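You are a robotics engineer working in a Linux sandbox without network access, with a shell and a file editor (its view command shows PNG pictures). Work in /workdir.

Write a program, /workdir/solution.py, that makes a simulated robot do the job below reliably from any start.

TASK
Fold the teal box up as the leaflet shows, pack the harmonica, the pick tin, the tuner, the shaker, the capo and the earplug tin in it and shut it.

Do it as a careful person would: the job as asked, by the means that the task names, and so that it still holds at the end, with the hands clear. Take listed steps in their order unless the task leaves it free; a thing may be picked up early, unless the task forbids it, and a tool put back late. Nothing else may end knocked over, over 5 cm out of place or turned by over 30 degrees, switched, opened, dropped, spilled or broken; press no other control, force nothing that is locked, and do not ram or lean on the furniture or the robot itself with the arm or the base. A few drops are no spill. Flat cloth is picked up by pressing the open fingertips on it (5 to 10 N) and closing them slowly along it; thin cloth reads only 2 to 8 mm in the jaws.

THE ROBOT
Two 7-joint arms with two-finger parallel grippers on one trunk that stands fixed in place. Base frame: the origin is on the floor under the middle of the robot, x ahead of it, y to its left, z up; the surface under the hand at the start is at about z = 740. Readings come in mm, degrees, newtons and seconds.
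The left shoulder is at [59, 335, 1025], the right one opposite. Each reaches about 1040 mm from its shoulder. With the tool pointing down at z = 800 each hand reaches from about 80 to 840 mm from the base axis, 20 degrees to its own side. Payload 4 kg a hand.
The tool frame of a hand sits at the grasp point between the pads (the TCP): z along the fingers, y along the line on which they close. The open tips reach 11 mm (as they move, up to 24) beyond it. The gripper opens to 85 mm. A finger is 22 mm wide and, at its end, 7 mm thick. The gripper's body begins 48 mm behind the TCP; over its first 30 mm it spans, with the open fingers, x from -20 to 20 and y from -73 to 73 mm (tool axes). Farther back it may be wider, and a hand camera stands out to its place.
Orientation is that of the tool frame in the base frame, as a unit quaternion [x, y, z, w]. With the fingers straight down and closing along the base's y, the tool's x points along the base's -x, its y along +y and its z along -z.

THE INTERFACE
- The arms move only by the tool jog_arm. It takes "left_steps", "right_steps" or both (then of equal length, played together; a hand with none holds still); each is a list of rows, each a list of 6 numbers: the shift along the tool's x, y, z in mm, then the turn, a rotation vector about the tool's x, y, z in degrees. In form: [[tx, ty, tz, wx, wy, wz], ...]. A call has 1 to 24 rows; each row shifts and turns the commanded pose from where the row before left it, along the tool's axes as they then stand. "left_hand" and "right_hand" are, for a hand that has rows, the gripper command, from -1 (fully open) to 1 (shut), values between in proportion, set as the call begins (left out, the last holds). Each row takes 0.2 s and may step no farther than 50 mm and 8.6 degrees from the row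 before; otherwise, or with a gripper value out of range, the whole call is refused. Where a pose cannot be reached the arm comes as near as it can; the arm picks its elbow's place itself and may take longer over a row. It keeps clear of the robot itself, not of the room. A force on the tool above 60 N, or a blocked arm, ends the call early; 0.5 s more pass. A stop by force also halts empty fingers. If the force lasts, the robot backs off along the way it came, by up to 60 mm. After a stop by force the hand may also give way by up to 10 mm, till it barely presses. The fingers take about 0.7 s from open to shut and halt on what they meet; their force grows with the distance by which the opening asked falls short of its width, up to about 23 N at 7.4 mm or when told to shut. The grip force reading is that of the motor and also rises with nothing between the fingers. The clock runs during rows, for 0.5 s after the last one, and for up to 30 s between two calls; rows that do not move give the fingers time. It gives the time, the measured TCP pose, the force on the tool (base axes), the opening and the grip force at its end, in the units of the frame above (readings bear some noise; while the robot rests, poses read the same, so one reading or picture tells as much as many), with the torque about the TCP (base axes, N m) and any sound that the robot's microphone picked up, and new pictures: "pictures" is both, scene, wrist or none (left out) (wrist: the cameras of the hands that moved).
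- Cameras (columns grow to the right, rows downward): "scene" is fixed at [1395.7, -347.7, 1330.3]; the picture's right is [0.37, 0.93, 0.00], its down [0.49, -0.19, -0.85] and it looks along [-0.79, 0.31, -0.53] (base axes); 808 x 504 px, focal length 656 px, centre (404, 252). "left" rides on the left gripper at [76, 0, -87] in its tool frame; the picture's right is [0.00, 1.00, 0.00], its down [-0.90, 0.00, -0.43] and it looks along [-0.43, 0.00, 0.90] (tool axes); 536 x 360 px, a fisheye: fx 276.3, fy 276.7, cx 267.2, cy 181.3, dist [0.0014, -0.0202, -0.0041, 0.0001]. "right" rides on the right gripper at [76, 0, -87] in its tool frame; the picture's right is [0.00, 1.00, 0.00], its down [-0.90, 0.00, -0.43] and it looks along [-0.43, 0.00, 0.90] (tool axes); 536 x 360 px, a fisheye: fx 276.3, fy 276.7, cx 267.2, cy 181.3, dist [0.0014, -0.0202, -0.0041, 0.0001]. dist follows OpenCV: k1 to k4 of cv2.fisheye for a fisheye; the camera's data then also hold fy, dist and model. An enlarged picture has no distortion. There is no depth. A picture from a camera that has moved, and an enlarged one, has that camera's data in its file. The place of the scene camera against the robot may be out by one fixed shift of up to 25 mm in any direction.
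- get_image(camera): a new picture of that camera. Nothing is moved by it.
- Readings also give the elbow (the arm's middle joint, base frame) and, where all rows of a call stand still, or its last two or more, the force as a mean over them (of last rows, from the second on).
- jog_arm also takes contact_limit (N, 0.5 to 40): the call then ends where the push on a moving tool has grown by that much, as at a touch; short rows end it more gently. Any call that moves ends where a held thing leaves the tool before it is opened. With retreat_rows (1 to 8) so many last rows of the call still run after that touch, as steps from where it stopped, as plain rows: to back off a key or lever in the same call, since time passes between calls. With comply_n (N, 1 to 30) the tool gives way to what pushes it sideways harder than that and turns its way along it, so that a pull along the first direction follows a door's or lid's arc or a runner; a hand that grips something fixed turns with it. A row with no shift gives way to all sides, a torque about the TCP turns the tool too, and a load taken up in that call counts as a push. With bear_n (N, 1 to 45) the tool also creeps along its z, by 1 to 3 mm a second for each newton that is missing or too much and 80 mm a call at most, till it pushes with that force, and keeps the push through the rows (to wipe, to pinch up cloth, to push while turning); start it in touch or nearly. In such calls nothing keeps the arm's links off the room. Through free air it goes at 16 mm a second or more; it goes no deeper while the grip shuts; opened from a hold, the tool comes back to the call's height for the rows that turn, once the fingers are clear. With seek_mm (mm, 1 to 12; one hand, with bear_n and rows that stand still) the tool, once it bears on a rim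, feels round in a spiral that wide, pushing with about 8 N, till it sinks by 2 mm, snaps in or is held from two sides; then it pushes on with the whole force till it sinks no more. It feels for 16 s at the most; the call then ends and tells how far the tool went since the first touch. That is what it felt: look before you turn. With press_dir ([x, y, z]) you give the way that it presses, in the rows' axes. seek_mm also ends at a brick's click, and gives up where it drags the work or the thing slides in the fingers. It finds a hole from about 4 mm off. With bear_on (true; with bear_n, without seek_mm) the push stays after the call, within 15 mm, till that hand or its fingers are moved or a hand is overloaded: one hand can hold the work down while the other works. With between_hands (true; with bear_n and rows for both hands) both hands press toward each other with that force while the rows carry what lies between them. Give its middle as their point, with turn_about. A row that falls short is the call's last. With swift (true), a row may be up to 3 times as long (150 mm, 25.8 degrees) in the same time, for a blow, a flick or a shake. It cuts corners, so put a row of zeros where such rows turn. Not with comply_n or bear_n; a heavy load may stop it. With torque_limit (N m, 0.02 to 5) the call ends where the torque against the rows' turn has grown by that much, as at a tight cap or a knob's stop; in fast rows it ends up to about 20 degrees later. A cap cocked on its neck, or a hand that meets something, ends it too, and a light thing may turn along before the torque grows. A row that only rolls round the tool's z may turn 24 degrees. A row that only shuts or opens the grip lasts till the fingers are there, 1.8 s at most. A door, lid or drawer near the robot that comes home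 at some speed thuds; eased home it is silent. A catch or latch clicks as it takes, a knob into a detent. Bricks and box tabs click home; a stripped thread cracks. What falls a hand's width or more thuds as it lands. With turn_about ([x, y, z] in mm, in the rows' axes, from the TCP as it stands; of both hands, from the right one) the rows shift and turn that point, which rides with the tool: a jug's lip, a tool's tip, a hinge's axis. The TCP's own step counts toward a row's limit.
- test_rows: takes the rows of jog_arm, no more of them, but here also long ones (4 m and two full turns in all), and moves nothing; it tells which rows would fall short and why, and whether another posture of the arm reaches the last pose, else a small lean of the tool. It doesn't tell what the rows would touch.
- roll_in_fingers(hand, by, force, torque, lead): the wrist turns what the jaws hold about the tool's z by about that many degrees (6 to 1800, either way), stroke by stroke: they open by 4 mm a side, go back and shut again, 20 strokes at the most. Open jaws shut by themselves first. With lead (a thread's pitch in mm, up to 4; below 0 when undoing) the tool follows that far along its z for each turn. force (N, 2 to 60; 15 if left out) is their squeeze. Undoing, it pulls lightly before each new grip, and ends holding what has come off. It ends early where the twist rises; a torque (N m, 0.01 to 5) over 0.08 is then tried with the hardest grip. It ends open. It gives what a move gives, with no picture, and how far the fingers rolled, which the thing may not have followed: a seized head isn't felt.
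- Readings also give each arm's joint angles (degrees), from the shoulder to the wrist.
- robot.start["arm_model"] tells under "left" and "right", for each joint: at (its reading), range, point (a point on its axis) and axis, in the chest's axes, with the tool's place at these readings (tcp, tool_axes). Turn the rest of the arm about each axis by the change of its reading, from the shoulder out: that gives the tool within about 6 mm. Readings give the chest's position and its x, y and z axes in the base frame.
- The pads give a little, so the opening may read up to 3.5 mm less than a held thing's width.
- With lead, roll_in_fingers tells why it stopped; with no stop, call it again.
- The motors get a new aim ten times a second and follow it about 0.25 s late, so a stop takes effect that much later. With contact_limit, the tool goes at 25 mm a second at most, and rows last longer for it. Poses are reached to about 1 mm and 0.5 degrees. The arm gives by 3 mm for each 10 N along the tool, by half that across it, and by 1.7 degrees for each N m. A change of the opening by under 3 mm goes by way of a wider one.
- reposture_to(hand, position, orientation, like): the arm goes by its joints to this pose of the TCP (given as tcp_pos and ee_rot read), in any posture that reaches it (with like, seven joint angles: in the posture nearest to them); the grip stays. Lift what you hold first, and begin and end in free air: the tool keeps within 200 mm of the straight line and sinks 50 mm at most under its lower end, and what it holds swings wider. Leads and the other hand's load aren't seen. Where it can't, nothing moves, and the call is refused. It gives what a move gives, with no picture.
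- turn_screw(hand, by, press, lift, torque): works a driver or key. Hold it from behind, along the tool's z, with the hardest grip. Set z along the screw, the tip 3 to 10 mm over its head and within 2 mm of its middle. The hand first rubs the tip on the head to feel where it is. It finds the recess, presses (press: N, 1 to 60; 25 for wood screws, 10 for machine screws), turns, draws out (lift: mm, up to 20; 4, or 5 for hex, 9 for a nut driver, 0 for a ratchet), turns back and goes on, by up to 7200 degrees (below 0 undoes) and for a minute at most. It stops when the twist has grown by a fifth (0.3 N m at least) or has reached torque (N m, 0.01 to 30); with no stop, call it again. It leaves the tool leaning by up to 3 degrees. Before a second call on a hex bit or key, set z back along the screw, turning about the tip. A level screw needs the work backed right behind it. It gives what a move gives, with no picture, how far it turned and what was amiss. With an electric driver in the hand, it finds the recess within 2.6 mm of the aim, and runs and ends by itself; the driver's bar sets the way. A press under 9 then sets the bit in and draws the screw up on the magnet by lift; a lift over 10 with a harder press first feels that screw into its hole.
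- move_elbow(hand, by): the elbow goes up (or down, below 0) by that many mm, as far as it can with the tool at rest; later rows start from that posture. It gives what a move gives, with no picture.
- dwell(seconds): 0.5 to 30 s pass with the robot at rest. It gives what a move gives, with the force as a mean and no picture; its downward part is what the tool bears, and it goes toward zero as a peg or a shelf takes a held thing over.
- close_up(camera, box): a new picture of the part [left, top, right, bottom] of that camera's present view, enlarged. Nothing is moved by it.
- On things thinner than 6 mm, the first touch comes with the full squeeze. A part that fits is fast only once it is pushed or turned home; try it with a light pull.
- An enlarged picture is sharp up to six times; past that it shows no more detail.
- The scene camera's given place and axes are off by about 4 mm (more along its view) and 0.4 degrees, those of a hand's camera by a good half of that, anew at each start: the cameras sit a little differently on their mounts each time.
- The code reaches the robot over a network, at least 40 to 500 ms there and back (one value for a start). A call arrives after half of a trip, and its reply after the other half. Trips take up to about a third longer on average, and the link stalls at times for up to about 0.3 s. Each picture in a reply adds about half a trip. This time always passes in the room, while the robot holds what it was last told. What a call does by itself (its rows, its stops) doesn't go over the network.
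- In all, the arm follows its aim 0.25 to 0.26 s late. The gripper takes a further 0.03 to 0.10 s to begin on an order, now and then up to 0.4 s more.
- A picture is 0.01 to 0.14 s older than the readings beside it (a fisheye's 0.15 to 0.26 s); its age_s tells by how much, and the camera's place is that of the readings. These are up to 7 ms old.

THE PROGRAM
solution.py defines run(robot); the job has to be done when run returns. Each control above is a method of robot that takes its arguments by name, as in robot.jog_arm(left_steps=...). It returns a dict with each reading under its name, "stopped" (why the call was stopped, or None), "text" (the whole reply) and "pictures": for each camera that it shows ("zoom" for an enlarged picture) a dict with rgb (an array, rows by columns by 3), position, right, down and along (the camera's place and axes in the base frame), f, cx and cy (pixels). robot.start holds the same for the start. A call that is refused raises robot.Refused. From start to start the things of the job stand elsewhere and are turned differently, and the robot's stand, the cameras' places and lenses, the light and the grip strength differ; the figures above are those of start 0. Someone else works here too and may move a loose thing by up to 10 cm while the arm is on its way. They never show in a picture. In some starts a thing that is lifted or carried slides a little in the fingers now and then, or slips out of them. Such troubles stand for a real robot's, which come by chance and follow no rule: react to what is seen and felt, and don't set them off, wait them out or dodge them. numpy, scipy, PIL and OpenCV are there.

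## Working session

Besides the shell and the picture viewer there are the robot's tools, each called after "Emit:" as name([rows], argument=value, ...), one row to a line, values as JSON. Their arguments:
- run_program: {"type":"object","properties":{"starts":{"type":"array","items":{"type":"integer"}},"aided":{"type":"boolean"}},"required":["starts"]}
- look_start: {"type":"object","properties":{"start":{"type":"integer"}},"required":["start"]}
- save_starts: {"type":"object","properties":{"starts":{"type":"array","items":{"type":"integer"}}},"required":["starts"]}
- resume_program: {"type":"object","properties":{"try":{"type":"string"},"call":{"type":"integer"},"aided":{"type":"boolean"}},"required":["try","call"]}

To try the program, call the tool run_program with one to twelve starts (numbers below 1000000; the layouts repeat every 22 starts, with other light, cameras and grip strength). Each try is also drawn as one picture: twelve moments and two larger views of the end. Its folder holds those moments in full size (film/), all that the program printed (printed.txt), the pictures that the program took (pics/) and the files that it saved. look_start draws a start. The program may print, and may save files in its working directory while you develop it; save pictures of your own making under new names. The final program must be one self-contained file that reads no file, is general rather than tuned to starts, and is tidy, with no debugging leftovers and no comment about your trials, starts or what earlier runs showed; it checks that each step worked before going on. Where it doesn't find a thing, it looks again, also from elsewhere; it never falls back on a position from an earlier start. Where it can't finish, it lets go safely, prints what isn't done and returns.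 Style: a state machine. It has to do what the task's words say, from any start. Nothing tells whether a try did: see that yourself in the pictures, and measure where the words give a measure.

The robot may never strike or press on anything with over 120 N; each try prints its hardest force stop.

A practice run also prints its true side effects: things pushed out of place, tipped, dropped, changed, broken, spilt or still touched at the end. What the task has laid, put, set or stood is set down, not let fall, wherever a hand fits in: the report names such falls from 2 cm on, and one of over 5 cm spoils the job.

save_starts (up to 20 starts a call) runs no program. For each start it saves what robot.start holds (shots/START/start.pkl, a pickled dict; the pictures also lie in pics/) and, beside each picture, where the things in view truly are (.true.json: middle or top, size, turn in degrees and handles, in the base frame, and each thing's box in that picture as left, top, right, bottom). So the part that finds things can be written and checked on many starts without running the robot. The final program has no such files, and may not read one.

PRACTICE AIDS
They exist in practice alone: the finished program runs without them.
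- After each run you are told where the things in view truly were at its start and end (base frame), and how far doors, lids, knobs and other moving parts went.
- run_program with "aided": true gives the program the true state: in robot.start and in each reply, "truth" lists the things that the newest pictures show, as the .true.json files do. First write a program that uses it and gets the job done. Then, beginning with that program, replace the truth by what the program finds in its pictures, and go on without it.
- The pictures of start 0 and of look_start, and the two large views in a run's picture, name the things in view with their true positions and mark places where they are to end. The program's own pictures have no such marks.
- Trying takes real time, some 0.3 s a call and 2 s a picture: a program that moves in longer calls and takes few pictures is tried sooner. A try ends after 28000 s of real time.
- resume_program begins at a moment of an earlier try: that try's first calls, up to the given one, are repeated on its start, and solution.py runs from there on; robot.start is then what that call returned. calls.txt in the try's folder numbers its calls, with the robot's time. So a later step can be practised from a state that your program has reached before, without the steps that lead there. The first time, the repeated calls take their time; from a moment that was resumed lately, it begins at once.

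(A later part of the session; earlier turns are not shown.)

View /workdir/pics/m0.png

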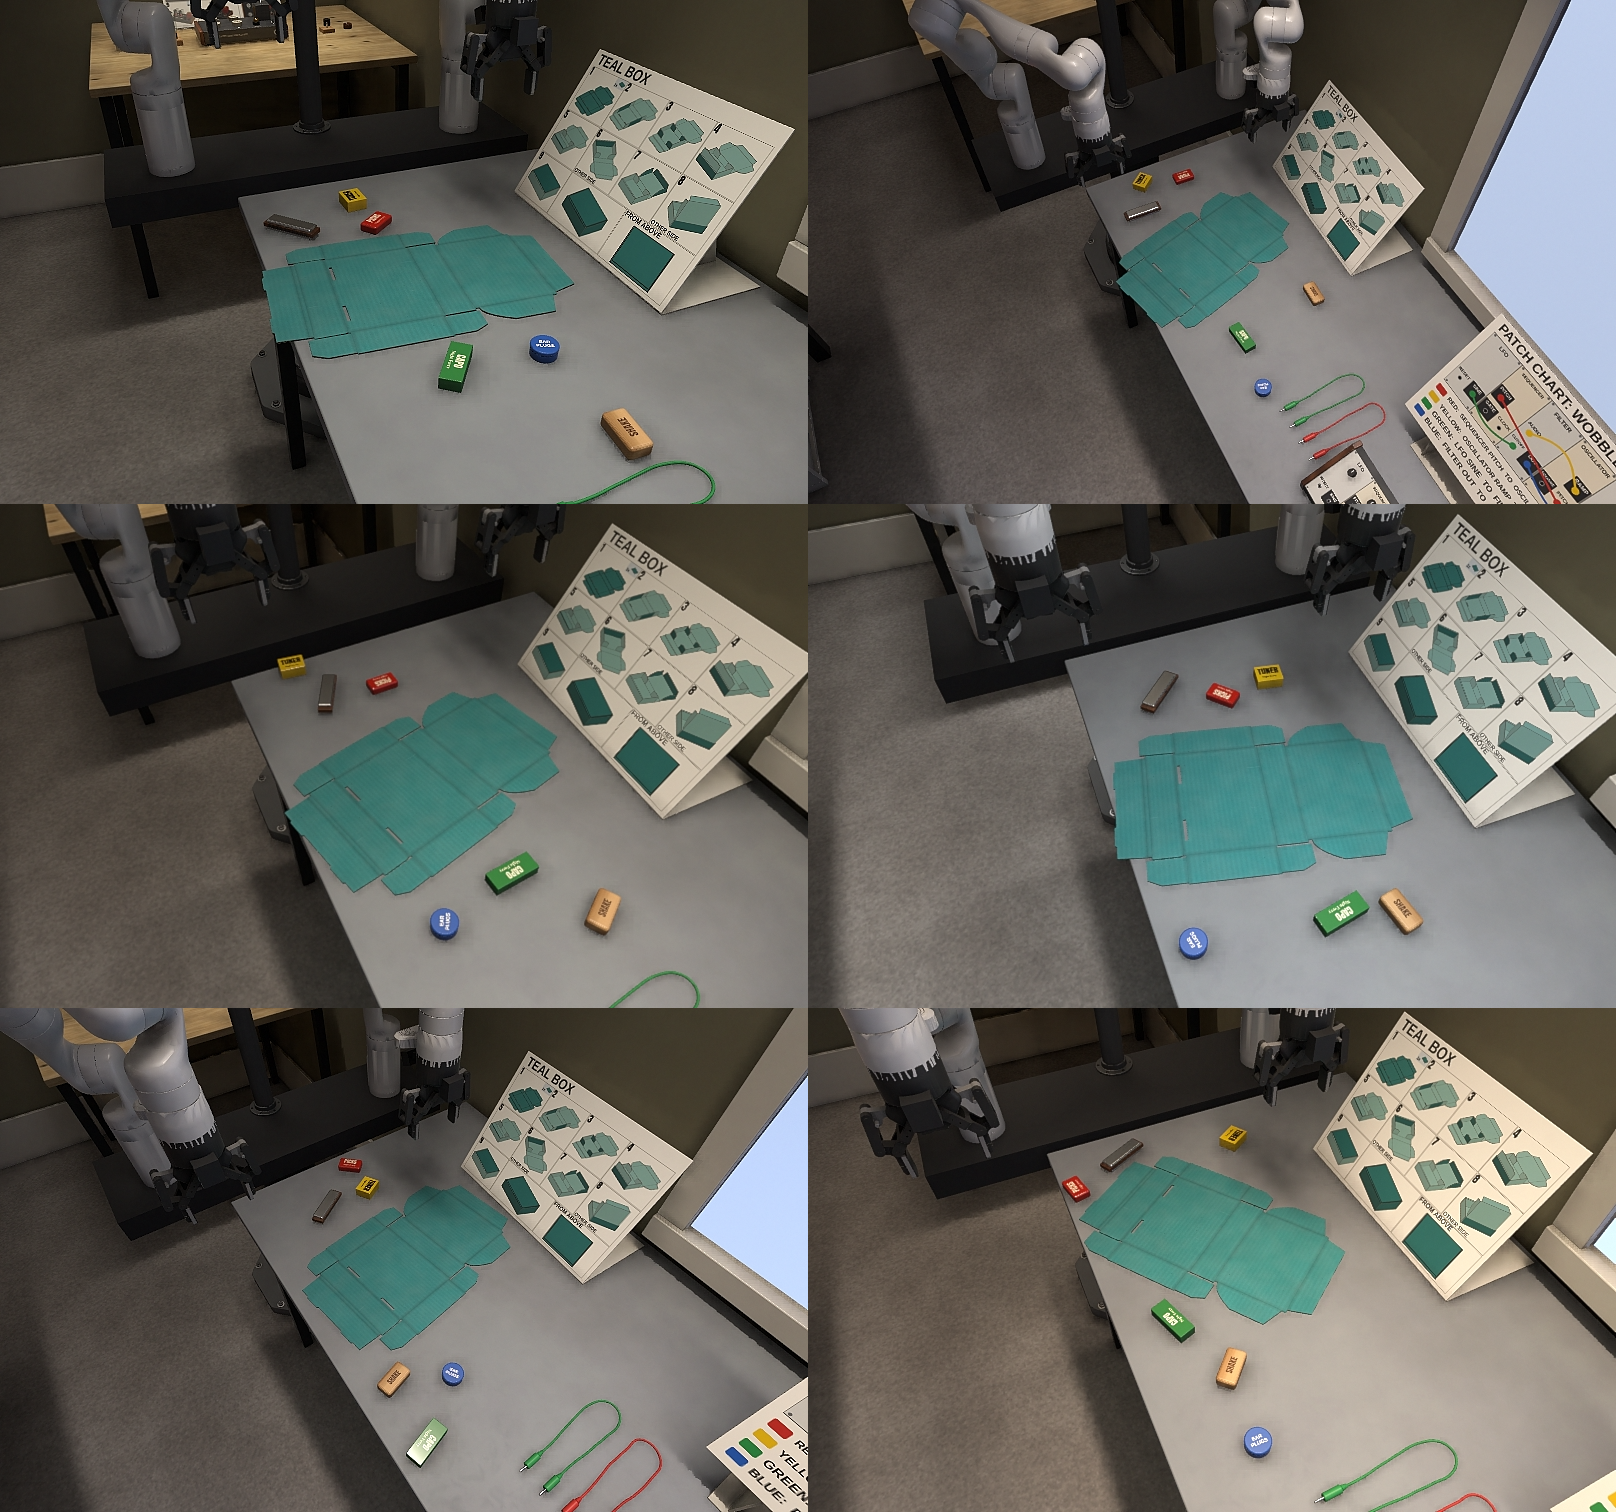

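View /workdir/pics/m6.png

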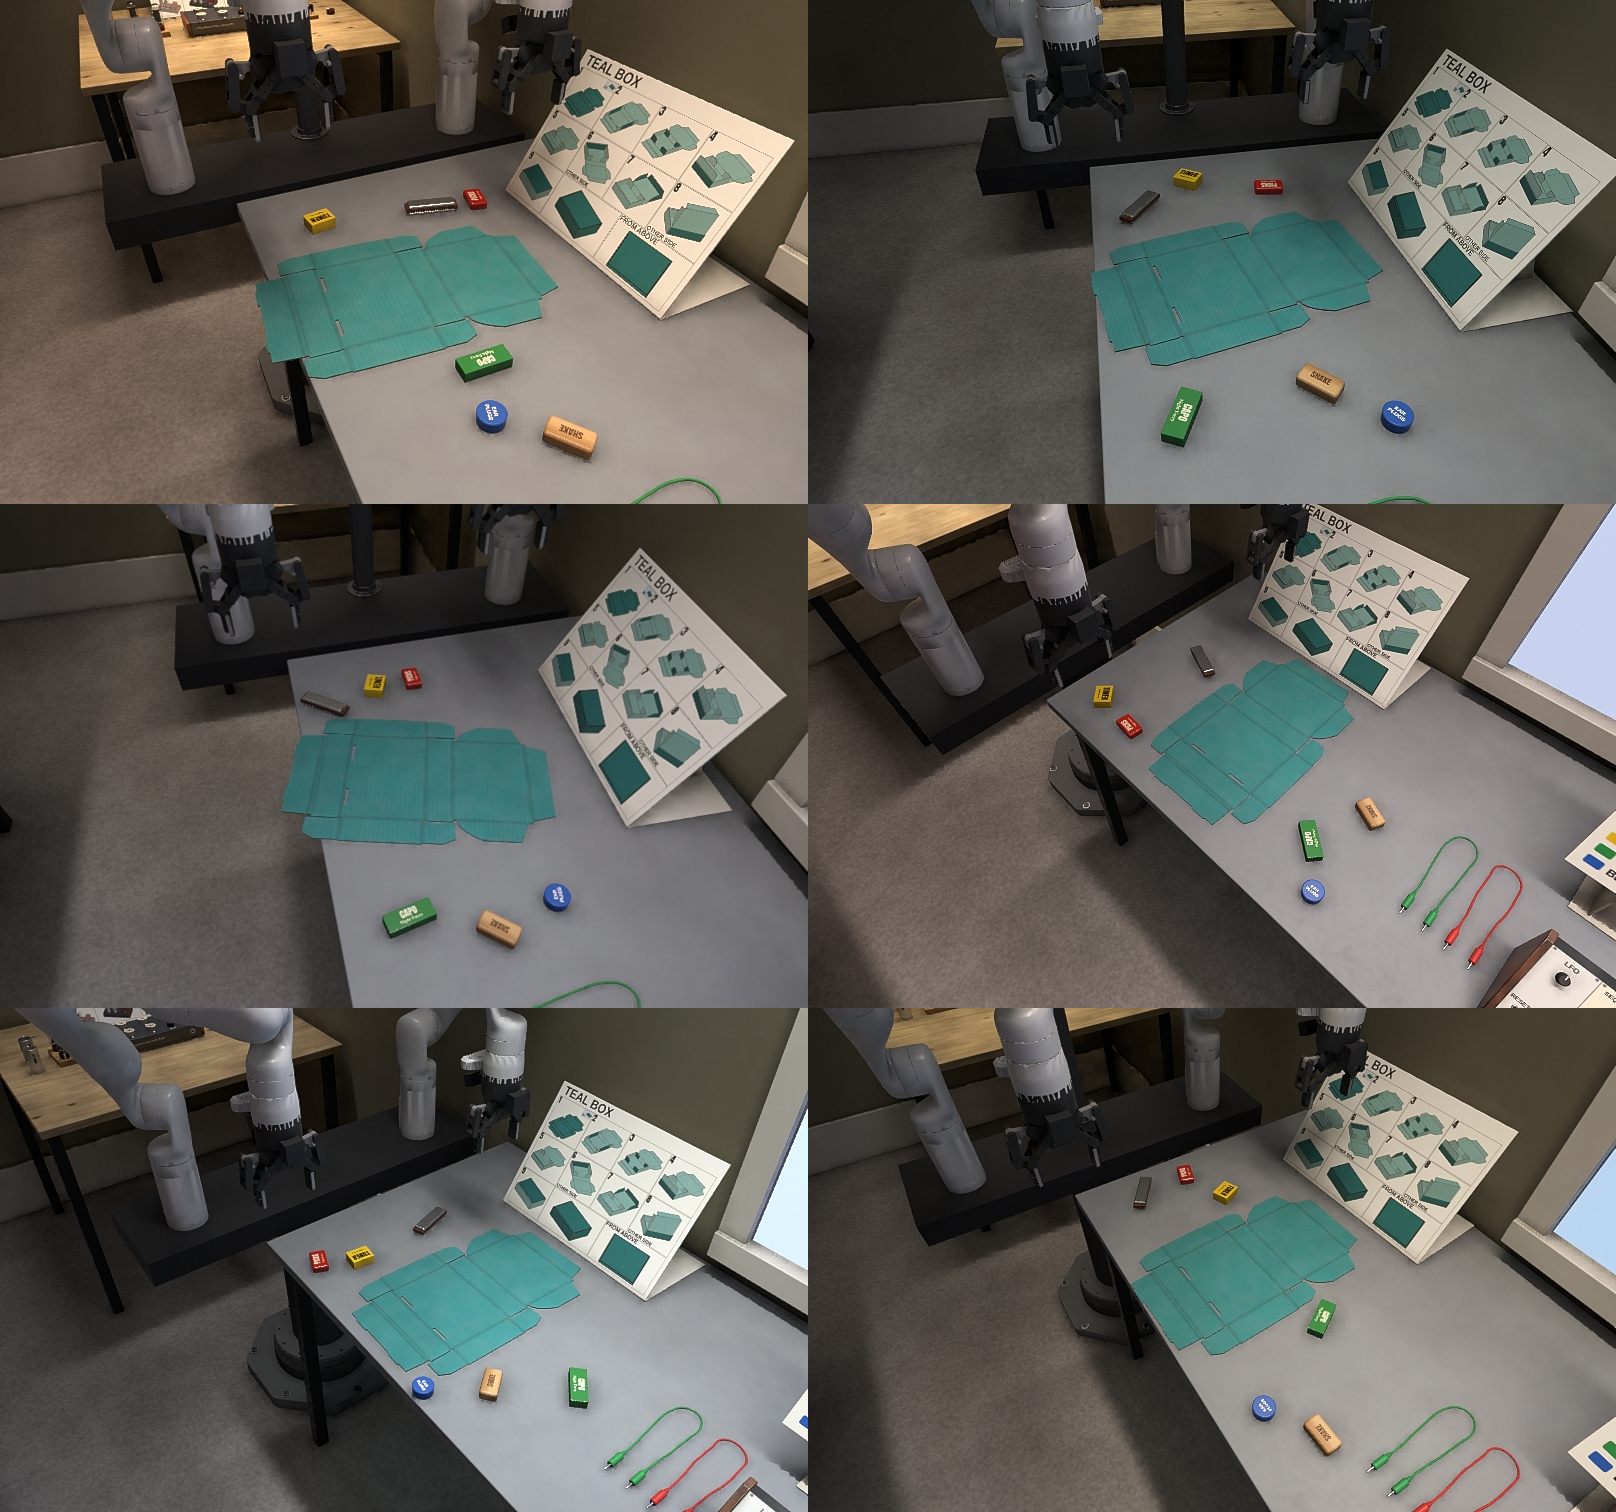

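View /workdir/pics/m12.png

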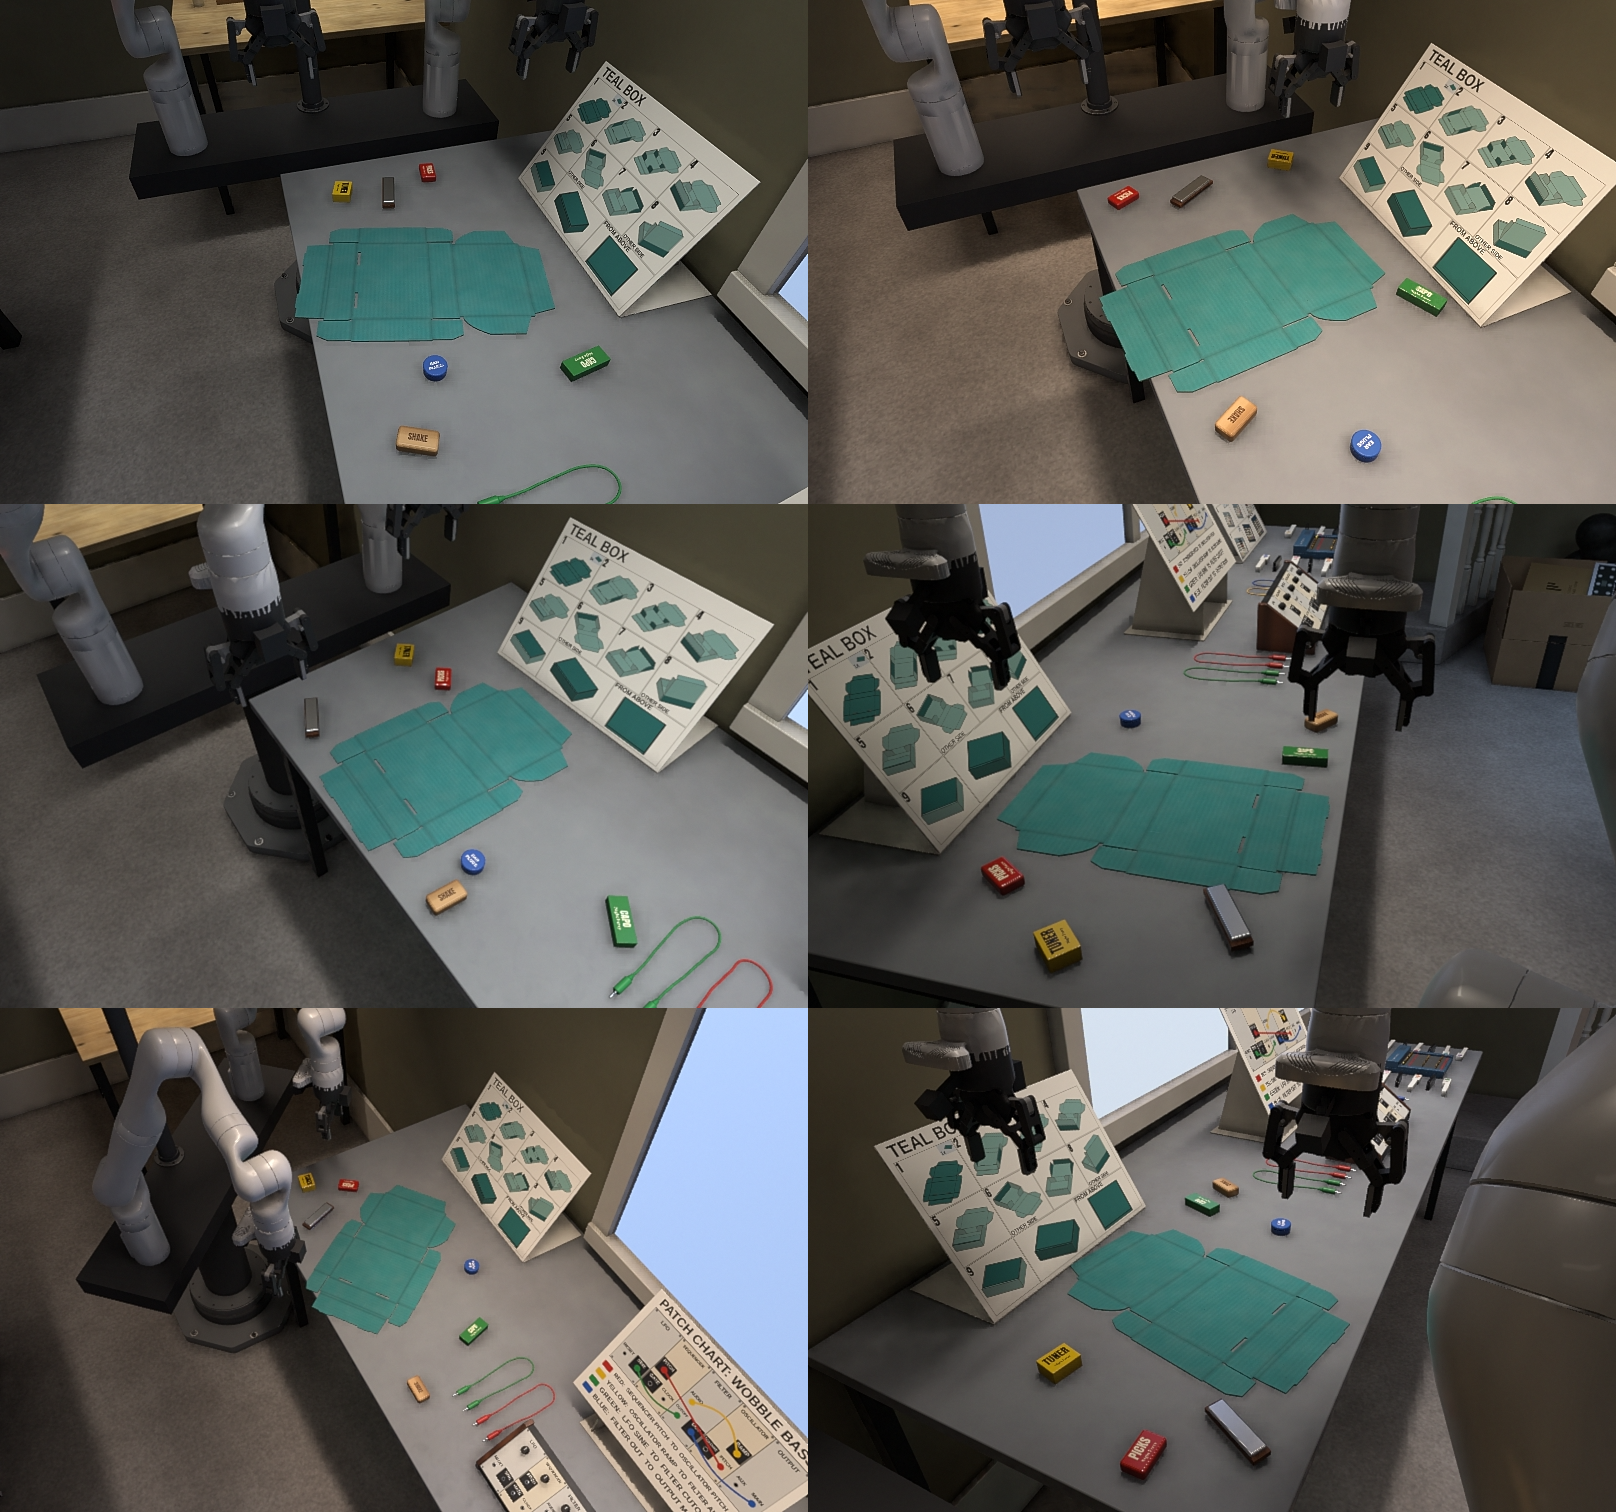

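View /workdir/pics/m18.png

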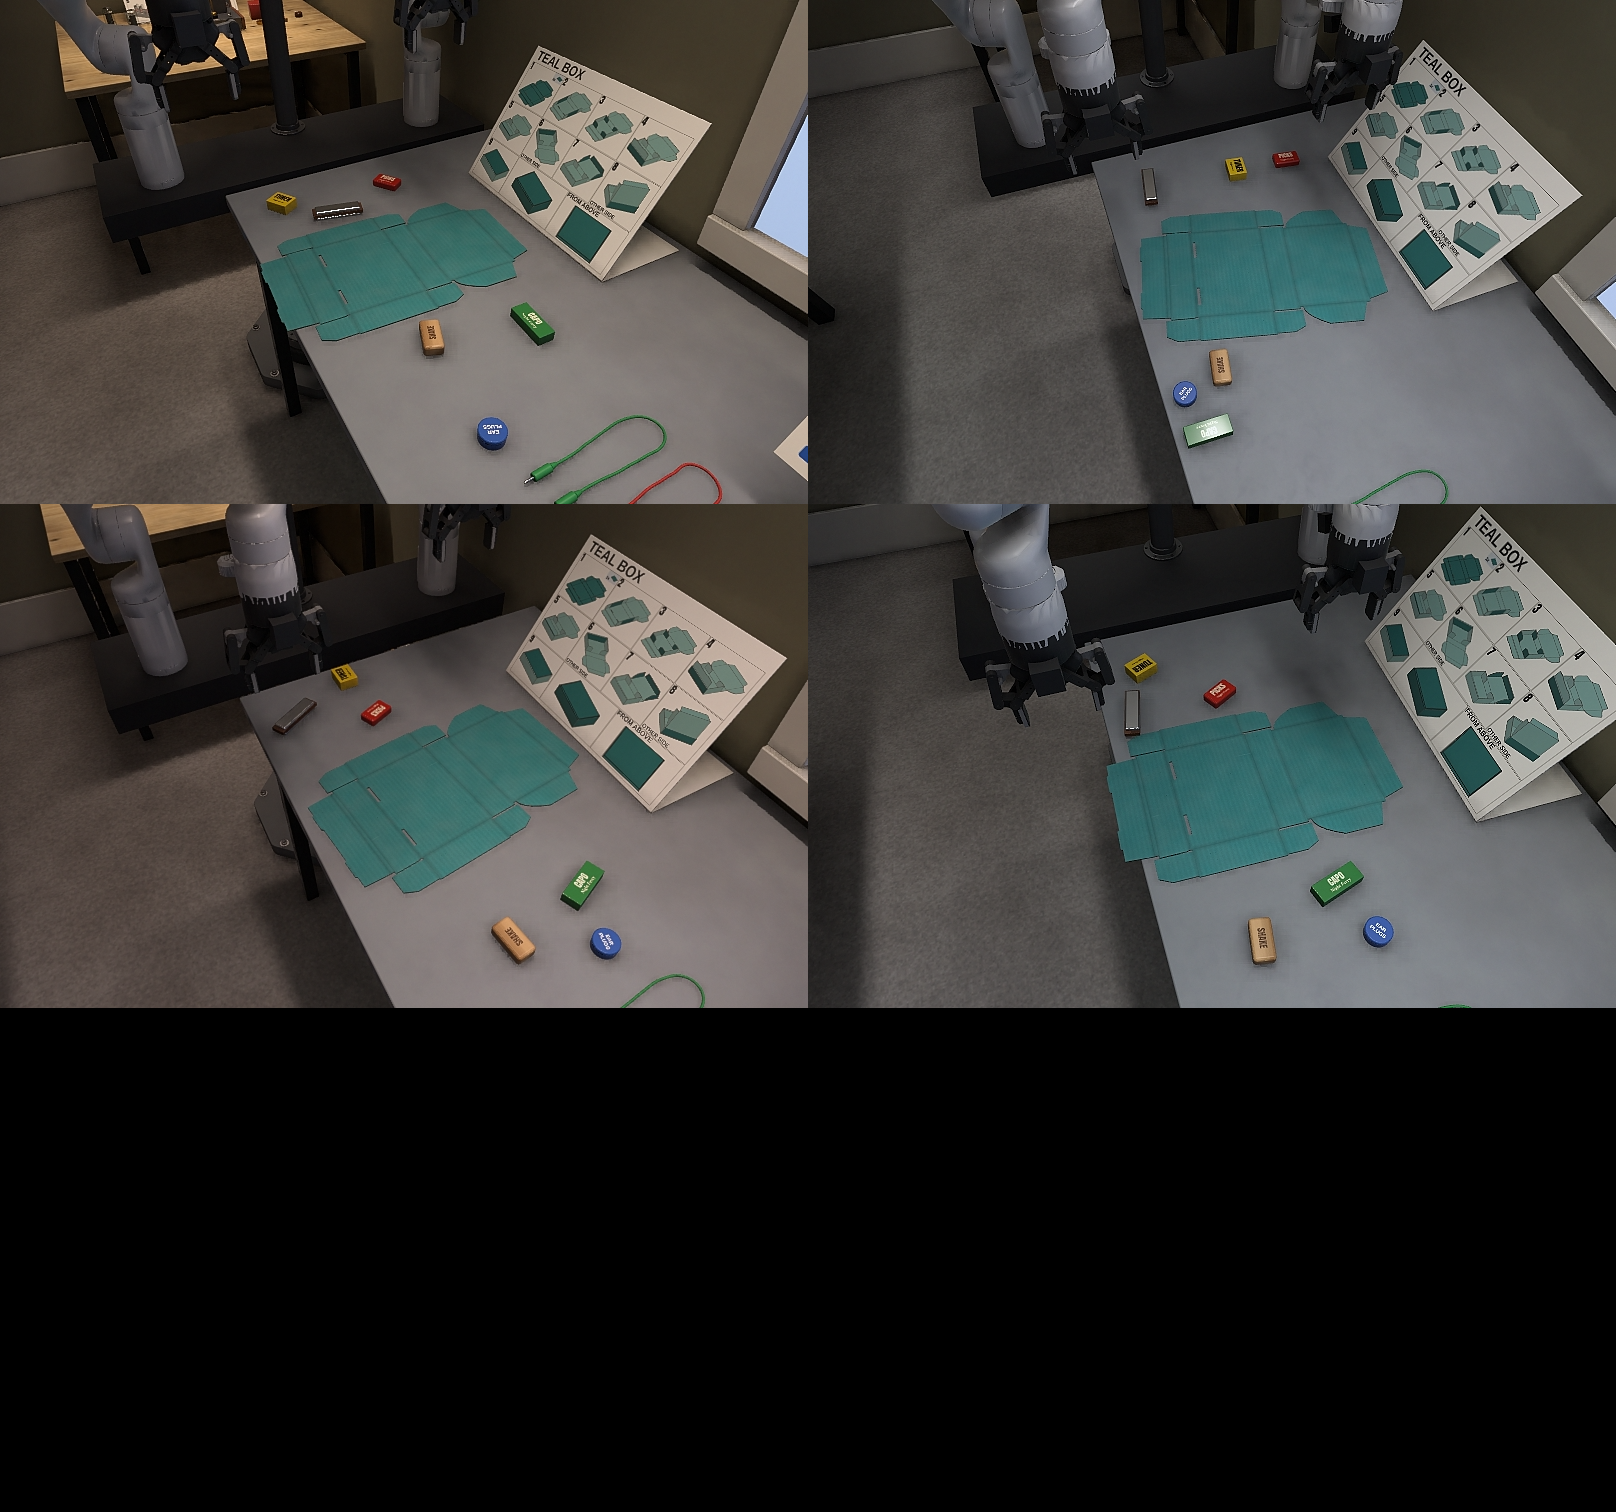

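```bash
cd /workdir && python3 - <<'E'
import pickle,pprint
d=pickle.load(open('shots/0/start.pkl','rb'))
for k,v in d.items():
    if k=='pictures':
        for c,p in v.items(): print(c,{a:(b if a!='rgb' else b.shape) for a,b in p.items()})
    else: print(k,':',end=' '); pprint.pprint(v,width=200)
for s in range(22):
    d=pickle.load(open(f'shots/{s}/start.pkl','rb'))
    p=d['pictures']['scene']
    print(s,d['left_tcp_pos'],d['right_tcp_pos'],d['chest position'],p['position'],p['f'],p['rgb'].shape,d['pictures']['left']['f'],d['pictures']['left']['rgb'].shape)
E
```

```text
stopped : None
text : ('time: 0.0\n'
 'left_tcp_pos: [511.9, 182.2, 987.5]\n'
 'left_ee_rot: [0.0, 1.0, 0.0, 0.001]\n'
 'left_contact_force: [0.3, 0.7, -0.1]\n'
 'left_wrist_torque: [0.01, -0.02, 0.02]\n'
 'left_gripper_width: 85.0\n'
 'left_gripper_force: 0.0\n'
 'left_joint angles: [-8.8, 32.0, -44.1, 83.7, 22.6, 73.4, 142.7]\n'
 'left_elbow: [275.1, 370.8, 1386.4]\n'
 'right_tcp_pos: [416.4, -194.9, 1080.0]\n'
 'right_ee_rot: [0.0, 1.0, 0.0, 0.0]\n'
 'right_contact_force: [0.5, -0.4, -0.1]\n'
 'right_wrist_torque: [0.0, -0.02, 0.01]\n'
 'right_gripper_width: 85.2\n'
 'right_gripper_force: 0.0\n'
 'right_joint angles: [-28.7, 22.4, -71.0, 88.0, 21.2, 84.7, 137.1]\n'
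 'right_elbow: [187.4, -412.5, 1416.1]\n'
 'chest position: [0.1, -0.2, 1025.0]\n'
 'chest axes: [[1.0, -0.0002, 0.0], [0.0002, 1.0, 0.0], [0.0, 0.0, 1.0]]')
time : 0.0
left_tcp_pos : [511.9, 182.2, 987.5]
left_ee_rot : [0.0, 1.0, 0.0, 0.001]
left_contact_force : [0.3, 0.7, -0.1]
left_wrist_torque : [0.01, -0.02, 0.02]
left_gripper_width : 85.0
left_gripper_force : 0.0
left_joint angles : [-8.8, 32.0, -44.1, 83.7, 22.6, 73.4, 142.7]
left_elbow : [275.1, 370.8, 1386.4]
right_tcp_pos : [416.4, -194.9, 1080.0]
right_ee_rot : [0.0, 1.0, 0.0, 0.0]
right_contact_force : [0.5, -0.4, -0.1]
right_wrist_torque : [0.0, -0.02, 0.01]
right_gripper_width : 85.2
right_gripper_force : 0.0
right_joint angles : [-28.7, 22.4, -71.0, 88.0, 21.2, 84.7, 137.1]
right_elbow : [187.4, -412.5, 1416.1]
chest position : [0.1, -0.2, 1025.0]
chest axes : [[1.0, -0.0002, 0.0], [0.0002, 1.0, 0.0], [0.0, 0.0, 1.0]]
scene {'position': array([1395.7, -347.7, 1330.3]), 'right': array([0.366 , 0.9306, 0.    ]), 'down': array([ 0.4936, -0.1941, -0.8478]), 'along': array([-0.7889,  0.3102, -0.5304]), 'f': 656.1, 'cx': 404.0, 'cy': 252.0, 'age_s': 0.1, 'rgb': (504, 808, 3)}
right {'position': array([ 340.5, -194.7, 1166. ]), 'right': array([-0.   ,  1.   ,  0.001]), 'down': array([ 9.023e-01, -4.000e-04,  4.311e-01]), 'along': array([ 4.311e-01,  9.000e-04, -9.023e-01]), 'f': 276.3, 'cx': 267.2, 'cy': 181.3, 'fy': 276.7, 'dist': array([ 0.0014, -0.0202, -0.0041,  0.0001]), 'model': 'fisheye', 'age_s': 0.166, 'rgb': (360, 536, 3)}
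left {'position': array([ 435.8,  182. , 1075.3]), 'right': array([-5.e-04,  1.e+00,  7.e-04]), 'down': array([9.019e-01, 2.000e-04, 4.318e-01]), 'along': array([ 4.318e-01,  9.000e-04, -9.019e-01]), 'f': 276.3, 'cx': 267.2, 'cy': 181.3, 'fy': 276.7, 'dist': array([ 0.0014, -0.0202, -0.0041,  0.0001]), 'model': 'fisheye', 'age_s': 0.242, 'rgb': (360, 536, 3)}
arm_model : {'left': {'at': [-8.81, 31.95, -44.07, 83.7, 22.61, 73.41, 142.65],
          'axis': [[0.0, 0.0, -1.0], [-0.1531, 0.9882, 0.0], [0.5229, 0.081, 0.8485], [0.4732, 0.8004, -0.3681], [0.7621, -0.5815, -0.2847], [0.6068, 0.7949, 0.0005], [0.001, -0.0001, -1.0]],
          'point': [[60.0, 330.0, -128.4], [59.2, 335.3, 0.0], [168.2, 358.7, 178.5], [275.2, 370.6, 359.4], [431.0, 244.3, 302.4], [511.7, 182.6, 272.2], [511.7, 182.4, 104.8]],
          'range': [[-175.0, 175.0], [-126.0, 126.0], [-175.0, 175.0], [2.0, 145.0], [-175.0, 175.0], [-117.0, 117.0], [-175.0, 175.0]],
          'slides': [False, False, False, False, False, False, False],
          'tcp': [511.9, 182.4, -37.3],
          'tool_axes': [[-1.0, 0.0002, -0.001], [0.0002, 1.0, -0.0001], [0.001, -0.0001, -1.0]]},
 'right': {'at': [-28.7, 22.42, -71.01, 88.0, 21.24, 84.7, 137.07],
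           'axis': [[0.0, 0.0, 1.0], [0.4803, 0.8771, 0.0], [-0.3345, 0.1832, -0.9244], [-0.6104, 0.7052, 0.3606], [-0.7292, -0.6781, 0.0918], [-0.681, 0.7323, -0.0001], [-0.0005, -0.0003, 1.0]],
           'point': [[60.0, -330.0, -128.4], [57.4, -334.7, 0.0], [124.7, -378.8, 194.5], [191.2, -412.9, 391.3], [339.3, -267.0, 374.4], [416.4, -195.1, 364.7], [416.4, -194.9, 197.3]],
           'range': [[-175.0, 175.0], [-126.0, 126.0], [-175.0, 175.0], [2.0, 145.0], [-175.0, 175.0], [-117.0, 117.0], [-175.0, 175.0]],
           'slides': [False, False, False, False, False, False, False],
           'tcp': [416.5, -194.9, 55.2],
           'tool_axes': [[-1.0, 0.0002, -0.0005], [0.0002, 1.0, 0.0003], [0.0005, 0.0003, -1.0]]}}
0 [511.9, 182.2, 987.5] [416.4, -194.9, 1080.0] [0.1, -0.2, 1025.0] [1395.7 -347.7 1330.3] 656.1 (504, 808, 3) 276.3 (360, 536, 3)
1 [504.2, 201.8, 998.3] [492.1, -230.9, 1042.8] [-0.3, 0.0, 1024.7] [1549.6 -474.  2215.1] 692.4 (504, 808, 3) 276.3 (360, 536, 3)
2 [493.8, 226.5, 1008.3] [494.3, -226.4, 1060.1] [-0.1, -0.1, 1024.9] [1163.3 -296.9 1490.6] 576.2 (504, 808, 3) 276.3 (360, 536, 3)
3 [519.2, 160.3, 1020.6] [480.9, -253.4, 1035.4] [0.0, 0.1, 1024.9] [1100.5 -257.3 1559.9] 603.9 (504, 808, 3) 276.3 (360, 536, 3)
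4 [522.8, 148.4, 979.6] [522.0, -270.1, 1006.5] [-0.1, 0.2, 1024.7] [1097.4 -320.6 1535.2] 455.4 (504, 808, 3) 276.3 (360, 536, 3)
5 [522.8, 148.5, 998.3] [511.6, -362.5, 1035.6] [-0.1, -0.0, 1024.7] [1162.2 -282.5 1547. ] 580.6 (504, 808, 3) 276.3 (360, 536, 3)
6 [493.6, 227.3, 985.0] [516.4, -169.3, 1029.5] [0.0, -0.2, 1024.8] [1254.1 -325.5 1376.9] 598.0 (504, 808, 3) 276.3 (360, 536, 3)
7 [516.1, 170.0, 1012.4] [503.5, -204.5, 972.6] [0.1, -0.0, 1025.0] [1282.4 -152.8 1382.9] 575.5 (504, 808, 3) 276.3 (360, 536, 3)
8 [432.8, 155.3, 1077.6] [482.5, -250.5, 1027.8] [-0.0, 0.1, 1024.7] [1222.5 -229.1 1522.2] 570.8 (504, 808, 3) 276.3 (360, 536, 3)
9 [494.5, 224.6, 993.3] [492.3, -231.1, 1027.1] [-0.2, -0.1, 1024.8] [1027.3 -487.5 1575.8] 489.4 (504, 808, 3) 276.3 (360, 536, 3)
10 [513.0, 179.3, 983.4] [473.2, -267.5, 1021.6] [-0.0, 0.2, 1024.8] [1370.4 -673.1 1706. ] 692.4 (504, 808, 3) 276.3 (360, 536, 3)
11 [531.3, 334.9, 1005.7] [514.6, -175.4, 1033.2] [-0.1, -0.2, 1024.8] [1168.3 -303.8 1543.3] 500.4 (504, 808, 3) 276.3 (360, 536, 3)
12 [513.6, 359.9, 1058.0] [450.9, -88.9, 1077.8] [-0.1, -0.1, 1024.7] [1300.9 -111.4 1480.1] 526.7 (504, 808, 3) 276.3 (360, 536, 3)
13 [485.8, 243.7, 984.9] [434.3, -150.5, 1081.6] [0.1, 0.0, 1024.8] [1242.8 -218.7 1499. ] 597.8 (504, 808, 3) 276.3 (360, 536, 3)
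14 [419.8, 187.6, 1069.2] [520.4, -156.5, 1018.1] [0.0, -0.3, 1024.8] [1088.8 -332.9 1578.1] 564.9 (504, 808, 3) 276.3 (360, 536, 3)
15 [488.6, 237.9, 981.6] [493.4, -228.5, 984.8] [-0.2, 0.0, 1024.8] [-157.5 -235.8 1326.1] 677.1 (504, 808, 3) 276.3 (360, 536, 3)
16 [459.3, 24.5, 978.7] [519.9, -459.3, 993.5] [0.1, 0.0, 1024.9] [  983.5 -1193.2  2225. ] 692.4 (504, 808, 3) 276.3 (360, 536, 3)
17 [475.6, 263.0, 996.6] [513.6, -177.1, 1025.2] [0.0, -0.0, 1024.8] [ -45.9 -328.  1333.4] 573.1 (504, 808, 3) 276.3 (360, 536, 3)
18 [439.1, 136.3, 1078.4] [474.5, -264.9, 1071.4] [0.1, 0.1, 1024.8] [1258.8 -373.8 1388.1] 558.0 (504, 808, 3) 276.3 (360, 536, 3)
19 [513.3, 178.2, 1034.9] [500.6, -212.5, 1036.5] [-0.1, -0.1, 1024.9] [1062.2 -239.7 1577.1] 513.9 (504, 808, 3) 276.3 (360, 536, 3)
20 [432.2, 157.1, 1052.9] [509.8, -188.5, 975.3] [-0.0, 0.2, 1024.7] [1185.1 -359.8 1519. ] 593.9 (504, 808, 3) 276.3 (360, 536, 3)
21 [528.2, 128.3, 992.3] [562.3, -278.2, 974.5] [-0.1, 0.1, 1024.9] [1102.8 -236.1 1559.4] 594.8 (504, 808, 3) 276.3 (360, 536, 3)
```

```bash
cd /workdir && cat > solution.py <<'E'
import numpy as np, cv2, json, pickle
from scipy.spatial.transform import Rotation as Rot, Slerp
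def save(n,p):
    cv2.imwrite(n+'.png',p['rgb'][:,:,::-1]); pickle.dump(p,open(n+'.pkl','wb'))
def goto(robot,st,h,p,R,**k):
    p0=np.array(st[h+'_tcp_pos']);R0=Rot.from_quat(st[h+'_ee_rot'])
    n=int(max(np.linalg.norm(p-p0)/40,(R0.inv()*R).magnitude()*57.3/8))+1
    sl=Slerp([0,1],Rot.concatenate([R0,R]));rows=[];pp,RR=p0,R0
    for i in range(1,n+1):
        q=p0+(p-p0)*i/n;Q=sl(i/n)
        rows.append(list(RR.inv().apply(q-pp))+list((RR.inv()*Q).as_rotvec(degrees=True)));pp,RR=q,Q
    for i in range(0,n,24):
        st=robot.jog_arm(**{h+'_steps':[[float(x) for x in r] for r in rows[i:i+24]]},**k)
    return st
def run(robot):
    st=robot.start
    print(json.dumps(st['truth']))
    D=Rot.from_quat([0,1,0,0])
    st=goto(robot,st,'left',np.array([350,330,1100.]),D)
    # view of the leaflet
    R=Rot.from_euler('x',25,degrees=True)*Rot.from_euler('z',90,degrees=True)*D
    st=goto(robot,st,'right',np.array([626,170,1020.]),R)
    print(st['text'])
    r=robot.get_image(camera='right');save('leaf',r['pictures']['right'])
    for i,b in enumerate([[110,20,270,140],[260,20,420,140],[110,110,270,230],[260,110,420,230]]):
        r=robot.close_up(camera='right',box=b);save(f'leaf{i}',r['pictures']['zoom'])
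    r=robot.close_up(camera='scene',box=[510,45,800,320]);save('leafs',r['pictures']['zoom'])
    R=Rot.from_euler('y',15,degrees=True)*D
    st=goto(robot,st,'right',np.array([680,0,1000.]),R)
    r=robot.get_image(camera='right');save('top',r['pictures']['right'])
    print(json.dumps(r['truth']))
    for i,b in enumerate([[40,10,300,240],[240,10,500,240]]):
        r=robot.close_up(camera='right',box=b);save(f'top{i}',r['pictures']['zoom'])
    r=robot.close_up(camera='scene',box=[250,215,430,365]);save('s0',r['pictures']['zoom'])
    r=robot.close_up(camera='scene',box=[400,215,580,365]);save('s1',r['pictures']['zoom'])
    print(r['text'], {k:v for k,v in r['pictures']['zoom'].items() if k!='rgb'})
E
```

```text
(no output)
```

Emit:
run_program(starts=[0], aided=true)

```text
start 0: the program ran to its end; ended at 12 s after 14 calls; force stops 0; side effects: none; picture: runs/003_start0/film.png
truly, at the start (base frame, mm): teal box middle [623.0, -70.0, 741.0], turned -5.0 degrees; harmonica middle [408.0, -158.0, 750.0], turned 44.0 degrees; teal box inside top [623.0, -68.0, 743.0], turned -5.0 degrees; pick tin middle [445.0, -14.0, 748.0], turned 128.0 degrees; tuner middle [352.0, -28.0, 751.0], turned -176.0 degrees; shaker middle [1011.0, 89.0, 750.0], turned 177.0 degrees; capo middle [837.0, -44.0, 749.0], turned -37.0 degrees; earplug tin middle [849.0, 80.0, 749.0], turned 67.0 degrees; teal box left lid wing middle [531.0, 127.0, 741.0], turned to 0.0 degrees (shut 90.0, open 0.0); leaflet middle [626.0, 379.0, 873.0], turned 1.0 degrees; teal box lid flap middle [647.0, 200.0, 741.0], turned to 0.0 degrees (shut 90.0, open 0.0); teal box lid middle [640.0, 115.0, 741.0], turned to -0.0 degrees (shut 90.0, open 0.0); teal box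 left back ear middle [512.0, 35.0, 741.0], turned to 0.0 degrees (shut 90.0, open 0.0); teal box back wall middle [632.0, 25.0, 741.0], turned to -0.0 degrees (shut 90.0, open 0.0); teal box left side middle [504.0, -59.0, 741.0], turned to 0.0 degrees (shut 90.0, open 0.0); teal box left front ear middle [495.0, -156.0, 741.0], turned to -0.0 degrees (shut 90.0, open 0.0)
truly, at the end (base frame, mm): teal box middle [623.0, -70.0, 741.0], turned -5.0 degrees; harmonica middle [408.0, -158.0, 750.0], turned 44.0 degrees; teal box inside top [623.0, -68.0, 743.0], turned -5.0 degrees; pick tin middle [445.0, -14.0, 748.0], turned 128.0 degrees; tuner middle [352.0, -28.0, 751.0], turned -176.0 degrees; shaker middle [1011.0, 89.0, 750.0], turned 177.0 degrees; capo middle [837.0, -44.0, 749.0], turned -37.0 degrees; earplug tin middle [849.0, 80.0, 749.0], turned 67.0 degrees; teal box back wall middle [632.0, 25.0, 741.0], turned to -0.0 degrees (shut 90.0, open 0.0); teal box lid middle [640.0, 115.0, 741.0], turned to -0.0 degrees (shut 90.0, open 0.0); teal box left back ear middle [512.0, 35.0, 741.0], turned to 0.0 degrees (shut 90.0, open 0.0); teal box right back ear middle [751.0, 14.0, 741.0], turned to 0.0 degrees (shut 90.0, open 0.0); teal box left lid wing middle [531.0, 127.0, 741.0], turned to 0.0 degrees (shut 90.0, open 0.0); teal box right lid wing middle [749.0, 108.0, 741.0], turned to 0.0 degrees (shut 90.0, open 0.0); teal box left side middle [504.0, -59.0, 741.0], turned to 0.0 degrees (shut 90.0, open 0.0); teal box right side middle [743.0, -81.0, 741.0], turned to 0.0 degrees (shut 90.0, open 0.0)
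truly, parts that move: teal box left lid wing turns from 90 (shut) to 0 (open) degrees: 0 at the start, 0 to 0 on the way, 0 at the end; teal box lid flap turns from 90 (shut) to 0 (open) degrees: 0 at the start, 0 to 0 on the way, 0 at the end; teal box lid turns from 90 (shut) to 0 (open) degrees: -0 at the start, -0 to -0 on the way, -0 at the end; teal box left back ear turns from 90 (shut) to 0 (open) degrees: 0 at the start, 0 to 0 on the way, 0 at the end; teal box back wall turns from 90 (shut) to 0 (open) degrees: -0 at the start, -0 to -0 on the way, -0 at the end; teal box left side turns from 90 (shut) to 0 (open) degrees: 0 at the start, 0 to 0 on the way, 0 at the end; teal box left front ear turns from 90 (shut) to 0 (open) degrees: -0 at the start, -0 to -0 on the way, -0 at the end; teal box inner wall turns from 90 (shut) to 0 (open) degrees: -0 at the start, -0 to -0 on the way, -0 at the end
0], "size": [56.0, 34.0, 17.0], "yaw": 128.0, "tilt": 0, "foot_top_z": [740.0, 757.0]}, {"name": "tuner", "centre": [352.0, -28.0, 751.0], "size": [48.0, 38.0, 22.0], "yaw": -176.0, "tilt": 0, "foot_top_z": [740.0, 762.0]}, {"name": "shaker", "centre": [1011.0, 89.0, 750.0], "size": [60.0, 32.0, 21.0], "yaw": 177.0, "tilt": 0, "foot_top_z": [740.0, 761.0]}, {"name": "capo", "centre": [837.0, -44.0, 749.0], "size": [74.0, 30.0, 19.0], "yaw": -37.0, "tilt": 0, "foot_top_z": [740.0, 759.0]}, {"name": "earplug tin", "centre": [849.0, 80.0, 749.0], "size": [39.0, 39.0, 19.0], "yaw": 67.0, "tilt": 0, "foot_top_z": [740.0, 759.0]}, {"name": "teal box back wall", "centre": [632.0, 25.0, 741.0], "moves": "turns", "axis": [1.0, -0.09, 0.0], "pivot": [630.0, 1.0, 741.0], "now": -0.0, "shut_open": [90.0, 0.0]}, {"name": "teal box lid", "centre": [640.0, 115.0, 741.0], "moves":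 "turns", "axis": [1.0, -0.09, 0.0], "pivot": [634.0, 48.0, 741.0], "now": -0.0, "shut_open": [90.0, 0.0]}, {"name": "teal box left back ear", "centre": [512.0, 35.0, 741.0], "handles": [[523.0, 54.0, 741.0]], "moves": "turns", "axis": [1.0, -0.09, 0.0], "pivot": [509.0, 9.0, 741.0], "now": 0.0, "shut_open": [90.0, 0.0]}, {"name": "teal box right back ear", "centre": [751.0, 14.0, 741.0], "handles": [[749.0, 34.0, 741.0]], "moves": "turns", "axis": [1.0, -0.09, 0.0], "pivot": [750.0, -13.0, 741.0], "now": 0.0, "shut_open": [90.0, 0.0]}, {"name": "teal box left lid wing", "centre": [531.0, 127.0, 741.0], "handles": [[518.0, 139.0, 741.0]], "moves": "turns", "axis": [0.09, 1.0, 0.0], "pivot": [548.0, 123.0, 741.0], "now": 0.0, "shut_open": [90.0, 0.0]}, {"name": "teal box right lid wing", "centre": [749.0, 108.0, 741.0], "handles": [[763.0, 117.0, 741.0]], "moves": "turns", "axis": [-0.09, -1.0, 0.0], "pivot": [731.0, 107.0, 741.0], "now": 0.0, "shut_open": [90.0, 0.0]}, {"name": "teal box left side", "centre": [504.0, -59.0, 741.0], "moves": "turns", "axis": [0.09, 1.0, 0.0], "pivot": [527.0, -61.0, 741.0], "now": 0.0, "shut_open": [90.0, 0.0]}, {"name": "teal box right side", "centre": [743.0, -81.0, 741.0], "moves": "turns", "axis": [-0.09, -1.0, 0.0], "pivot": [719.0, -78.0, 741.0], "now": 0.0, "shut_open": [90.0, 0.0]}]
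3.36 times; it has an f, cx and cy of its own {'position': array([1395.7, -347.7, 1330.3]), 'right': array([0.366 , 0.9306, 0.    ]), 'down': array([ 0.4936, -0.1941, -0.8478]), 'along': array([-0.7889,  0.3102, -0.5304]), 'f': 2204.5, 'cx': 115.0, 'cy': 124.3, 'age_s': 0.109}
```

```bash
cd /workdir && ls -R runs/003_start0 | head -70; cat runs/003_start0/calls.txt | cut -c1-200; python3 -c "
import cv2,glob
for f in glob.glob('runs/003_start0/*.png'): print(f,cv2.imread(f).shape)"
```

```text
runs/003_start0:
calls.txt
film
film.png
leaf.pkl
leaf.png
leaf0.pkl
leaf0.png
leaf1.pkl
leaf1.png
leaf2.pkl
leaf2.png
leaf3.pkl
leaf3.png
leafs.pkl
leafs.png
pics
printed.txt
s0.pkl
s0.png
s1.pkl
s1.png
solution.py
top.pkl
top.png
top0.pkl
top0.png
top1.pkl
top1.png

runs/003_start0/film:
00_0s.png
01_0s.png
02_6s.png
03_6s.png
04_6s.png
05_6s.png
06_11s.png
07_11s.png
08_11s.png
09_11s.png
10_12s.png
11_12s.png

runs/003_start0/pics:
000_left.json
000_left.png
000_right.json
000_right.png
000_scene.json
000_scene.png
004_right.json
004_right.png
005_zoom.json
005_zoom.png
006_zoom.json
006_zoom.png
007_zoom.json
007_zoom.png
008_zoom.json
008_zoom.png
009_zoom.json
009_zoom.png
011_right.json
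011_right.png
012_zoom.json
012_zoom.png
013_zoom.json
013_zoom.png
015_zoom.json
1 3.1 s jog_arm
2 6.2 s jog_arm
3 6.4 s get_image
4 6.7 s close_up
5 7.0 s close_up
6 7.4 s close_up
7 7.7 s close_up
8 8.0 s close_up
9 10.5 s jog_arm
10 10.8 s get_image
11 11.1 s close_up
12 11.5 s close_up
13 11.8 s close_up
14 12.1 s close_up
runs/003_start0/leaf2.png (536, 536, 3)
runs/003_start0/s0.png (504, 808, 3)
runs/003_start0/leaf.png (360, 536, 3)
runs/003_start0/leafs.png (504, 808, 3)
runs/003_start0/leaf1.png (536, 536, 3)
runs/003_start0/top.png (360, 536, 3)
runs/003_start0/s1.png (504, 808, 3)
runs/003_start0/top1.png (536, 536, 3)
runs/003_start0/leaf0.png (536, 536, 3)
runs/003_start0/leaf3.png (536, 536, 3)
runs/003_start0/top0.png (536, 536, 3)
runs/003_start0/film.png (1000, 1280, 3)
```

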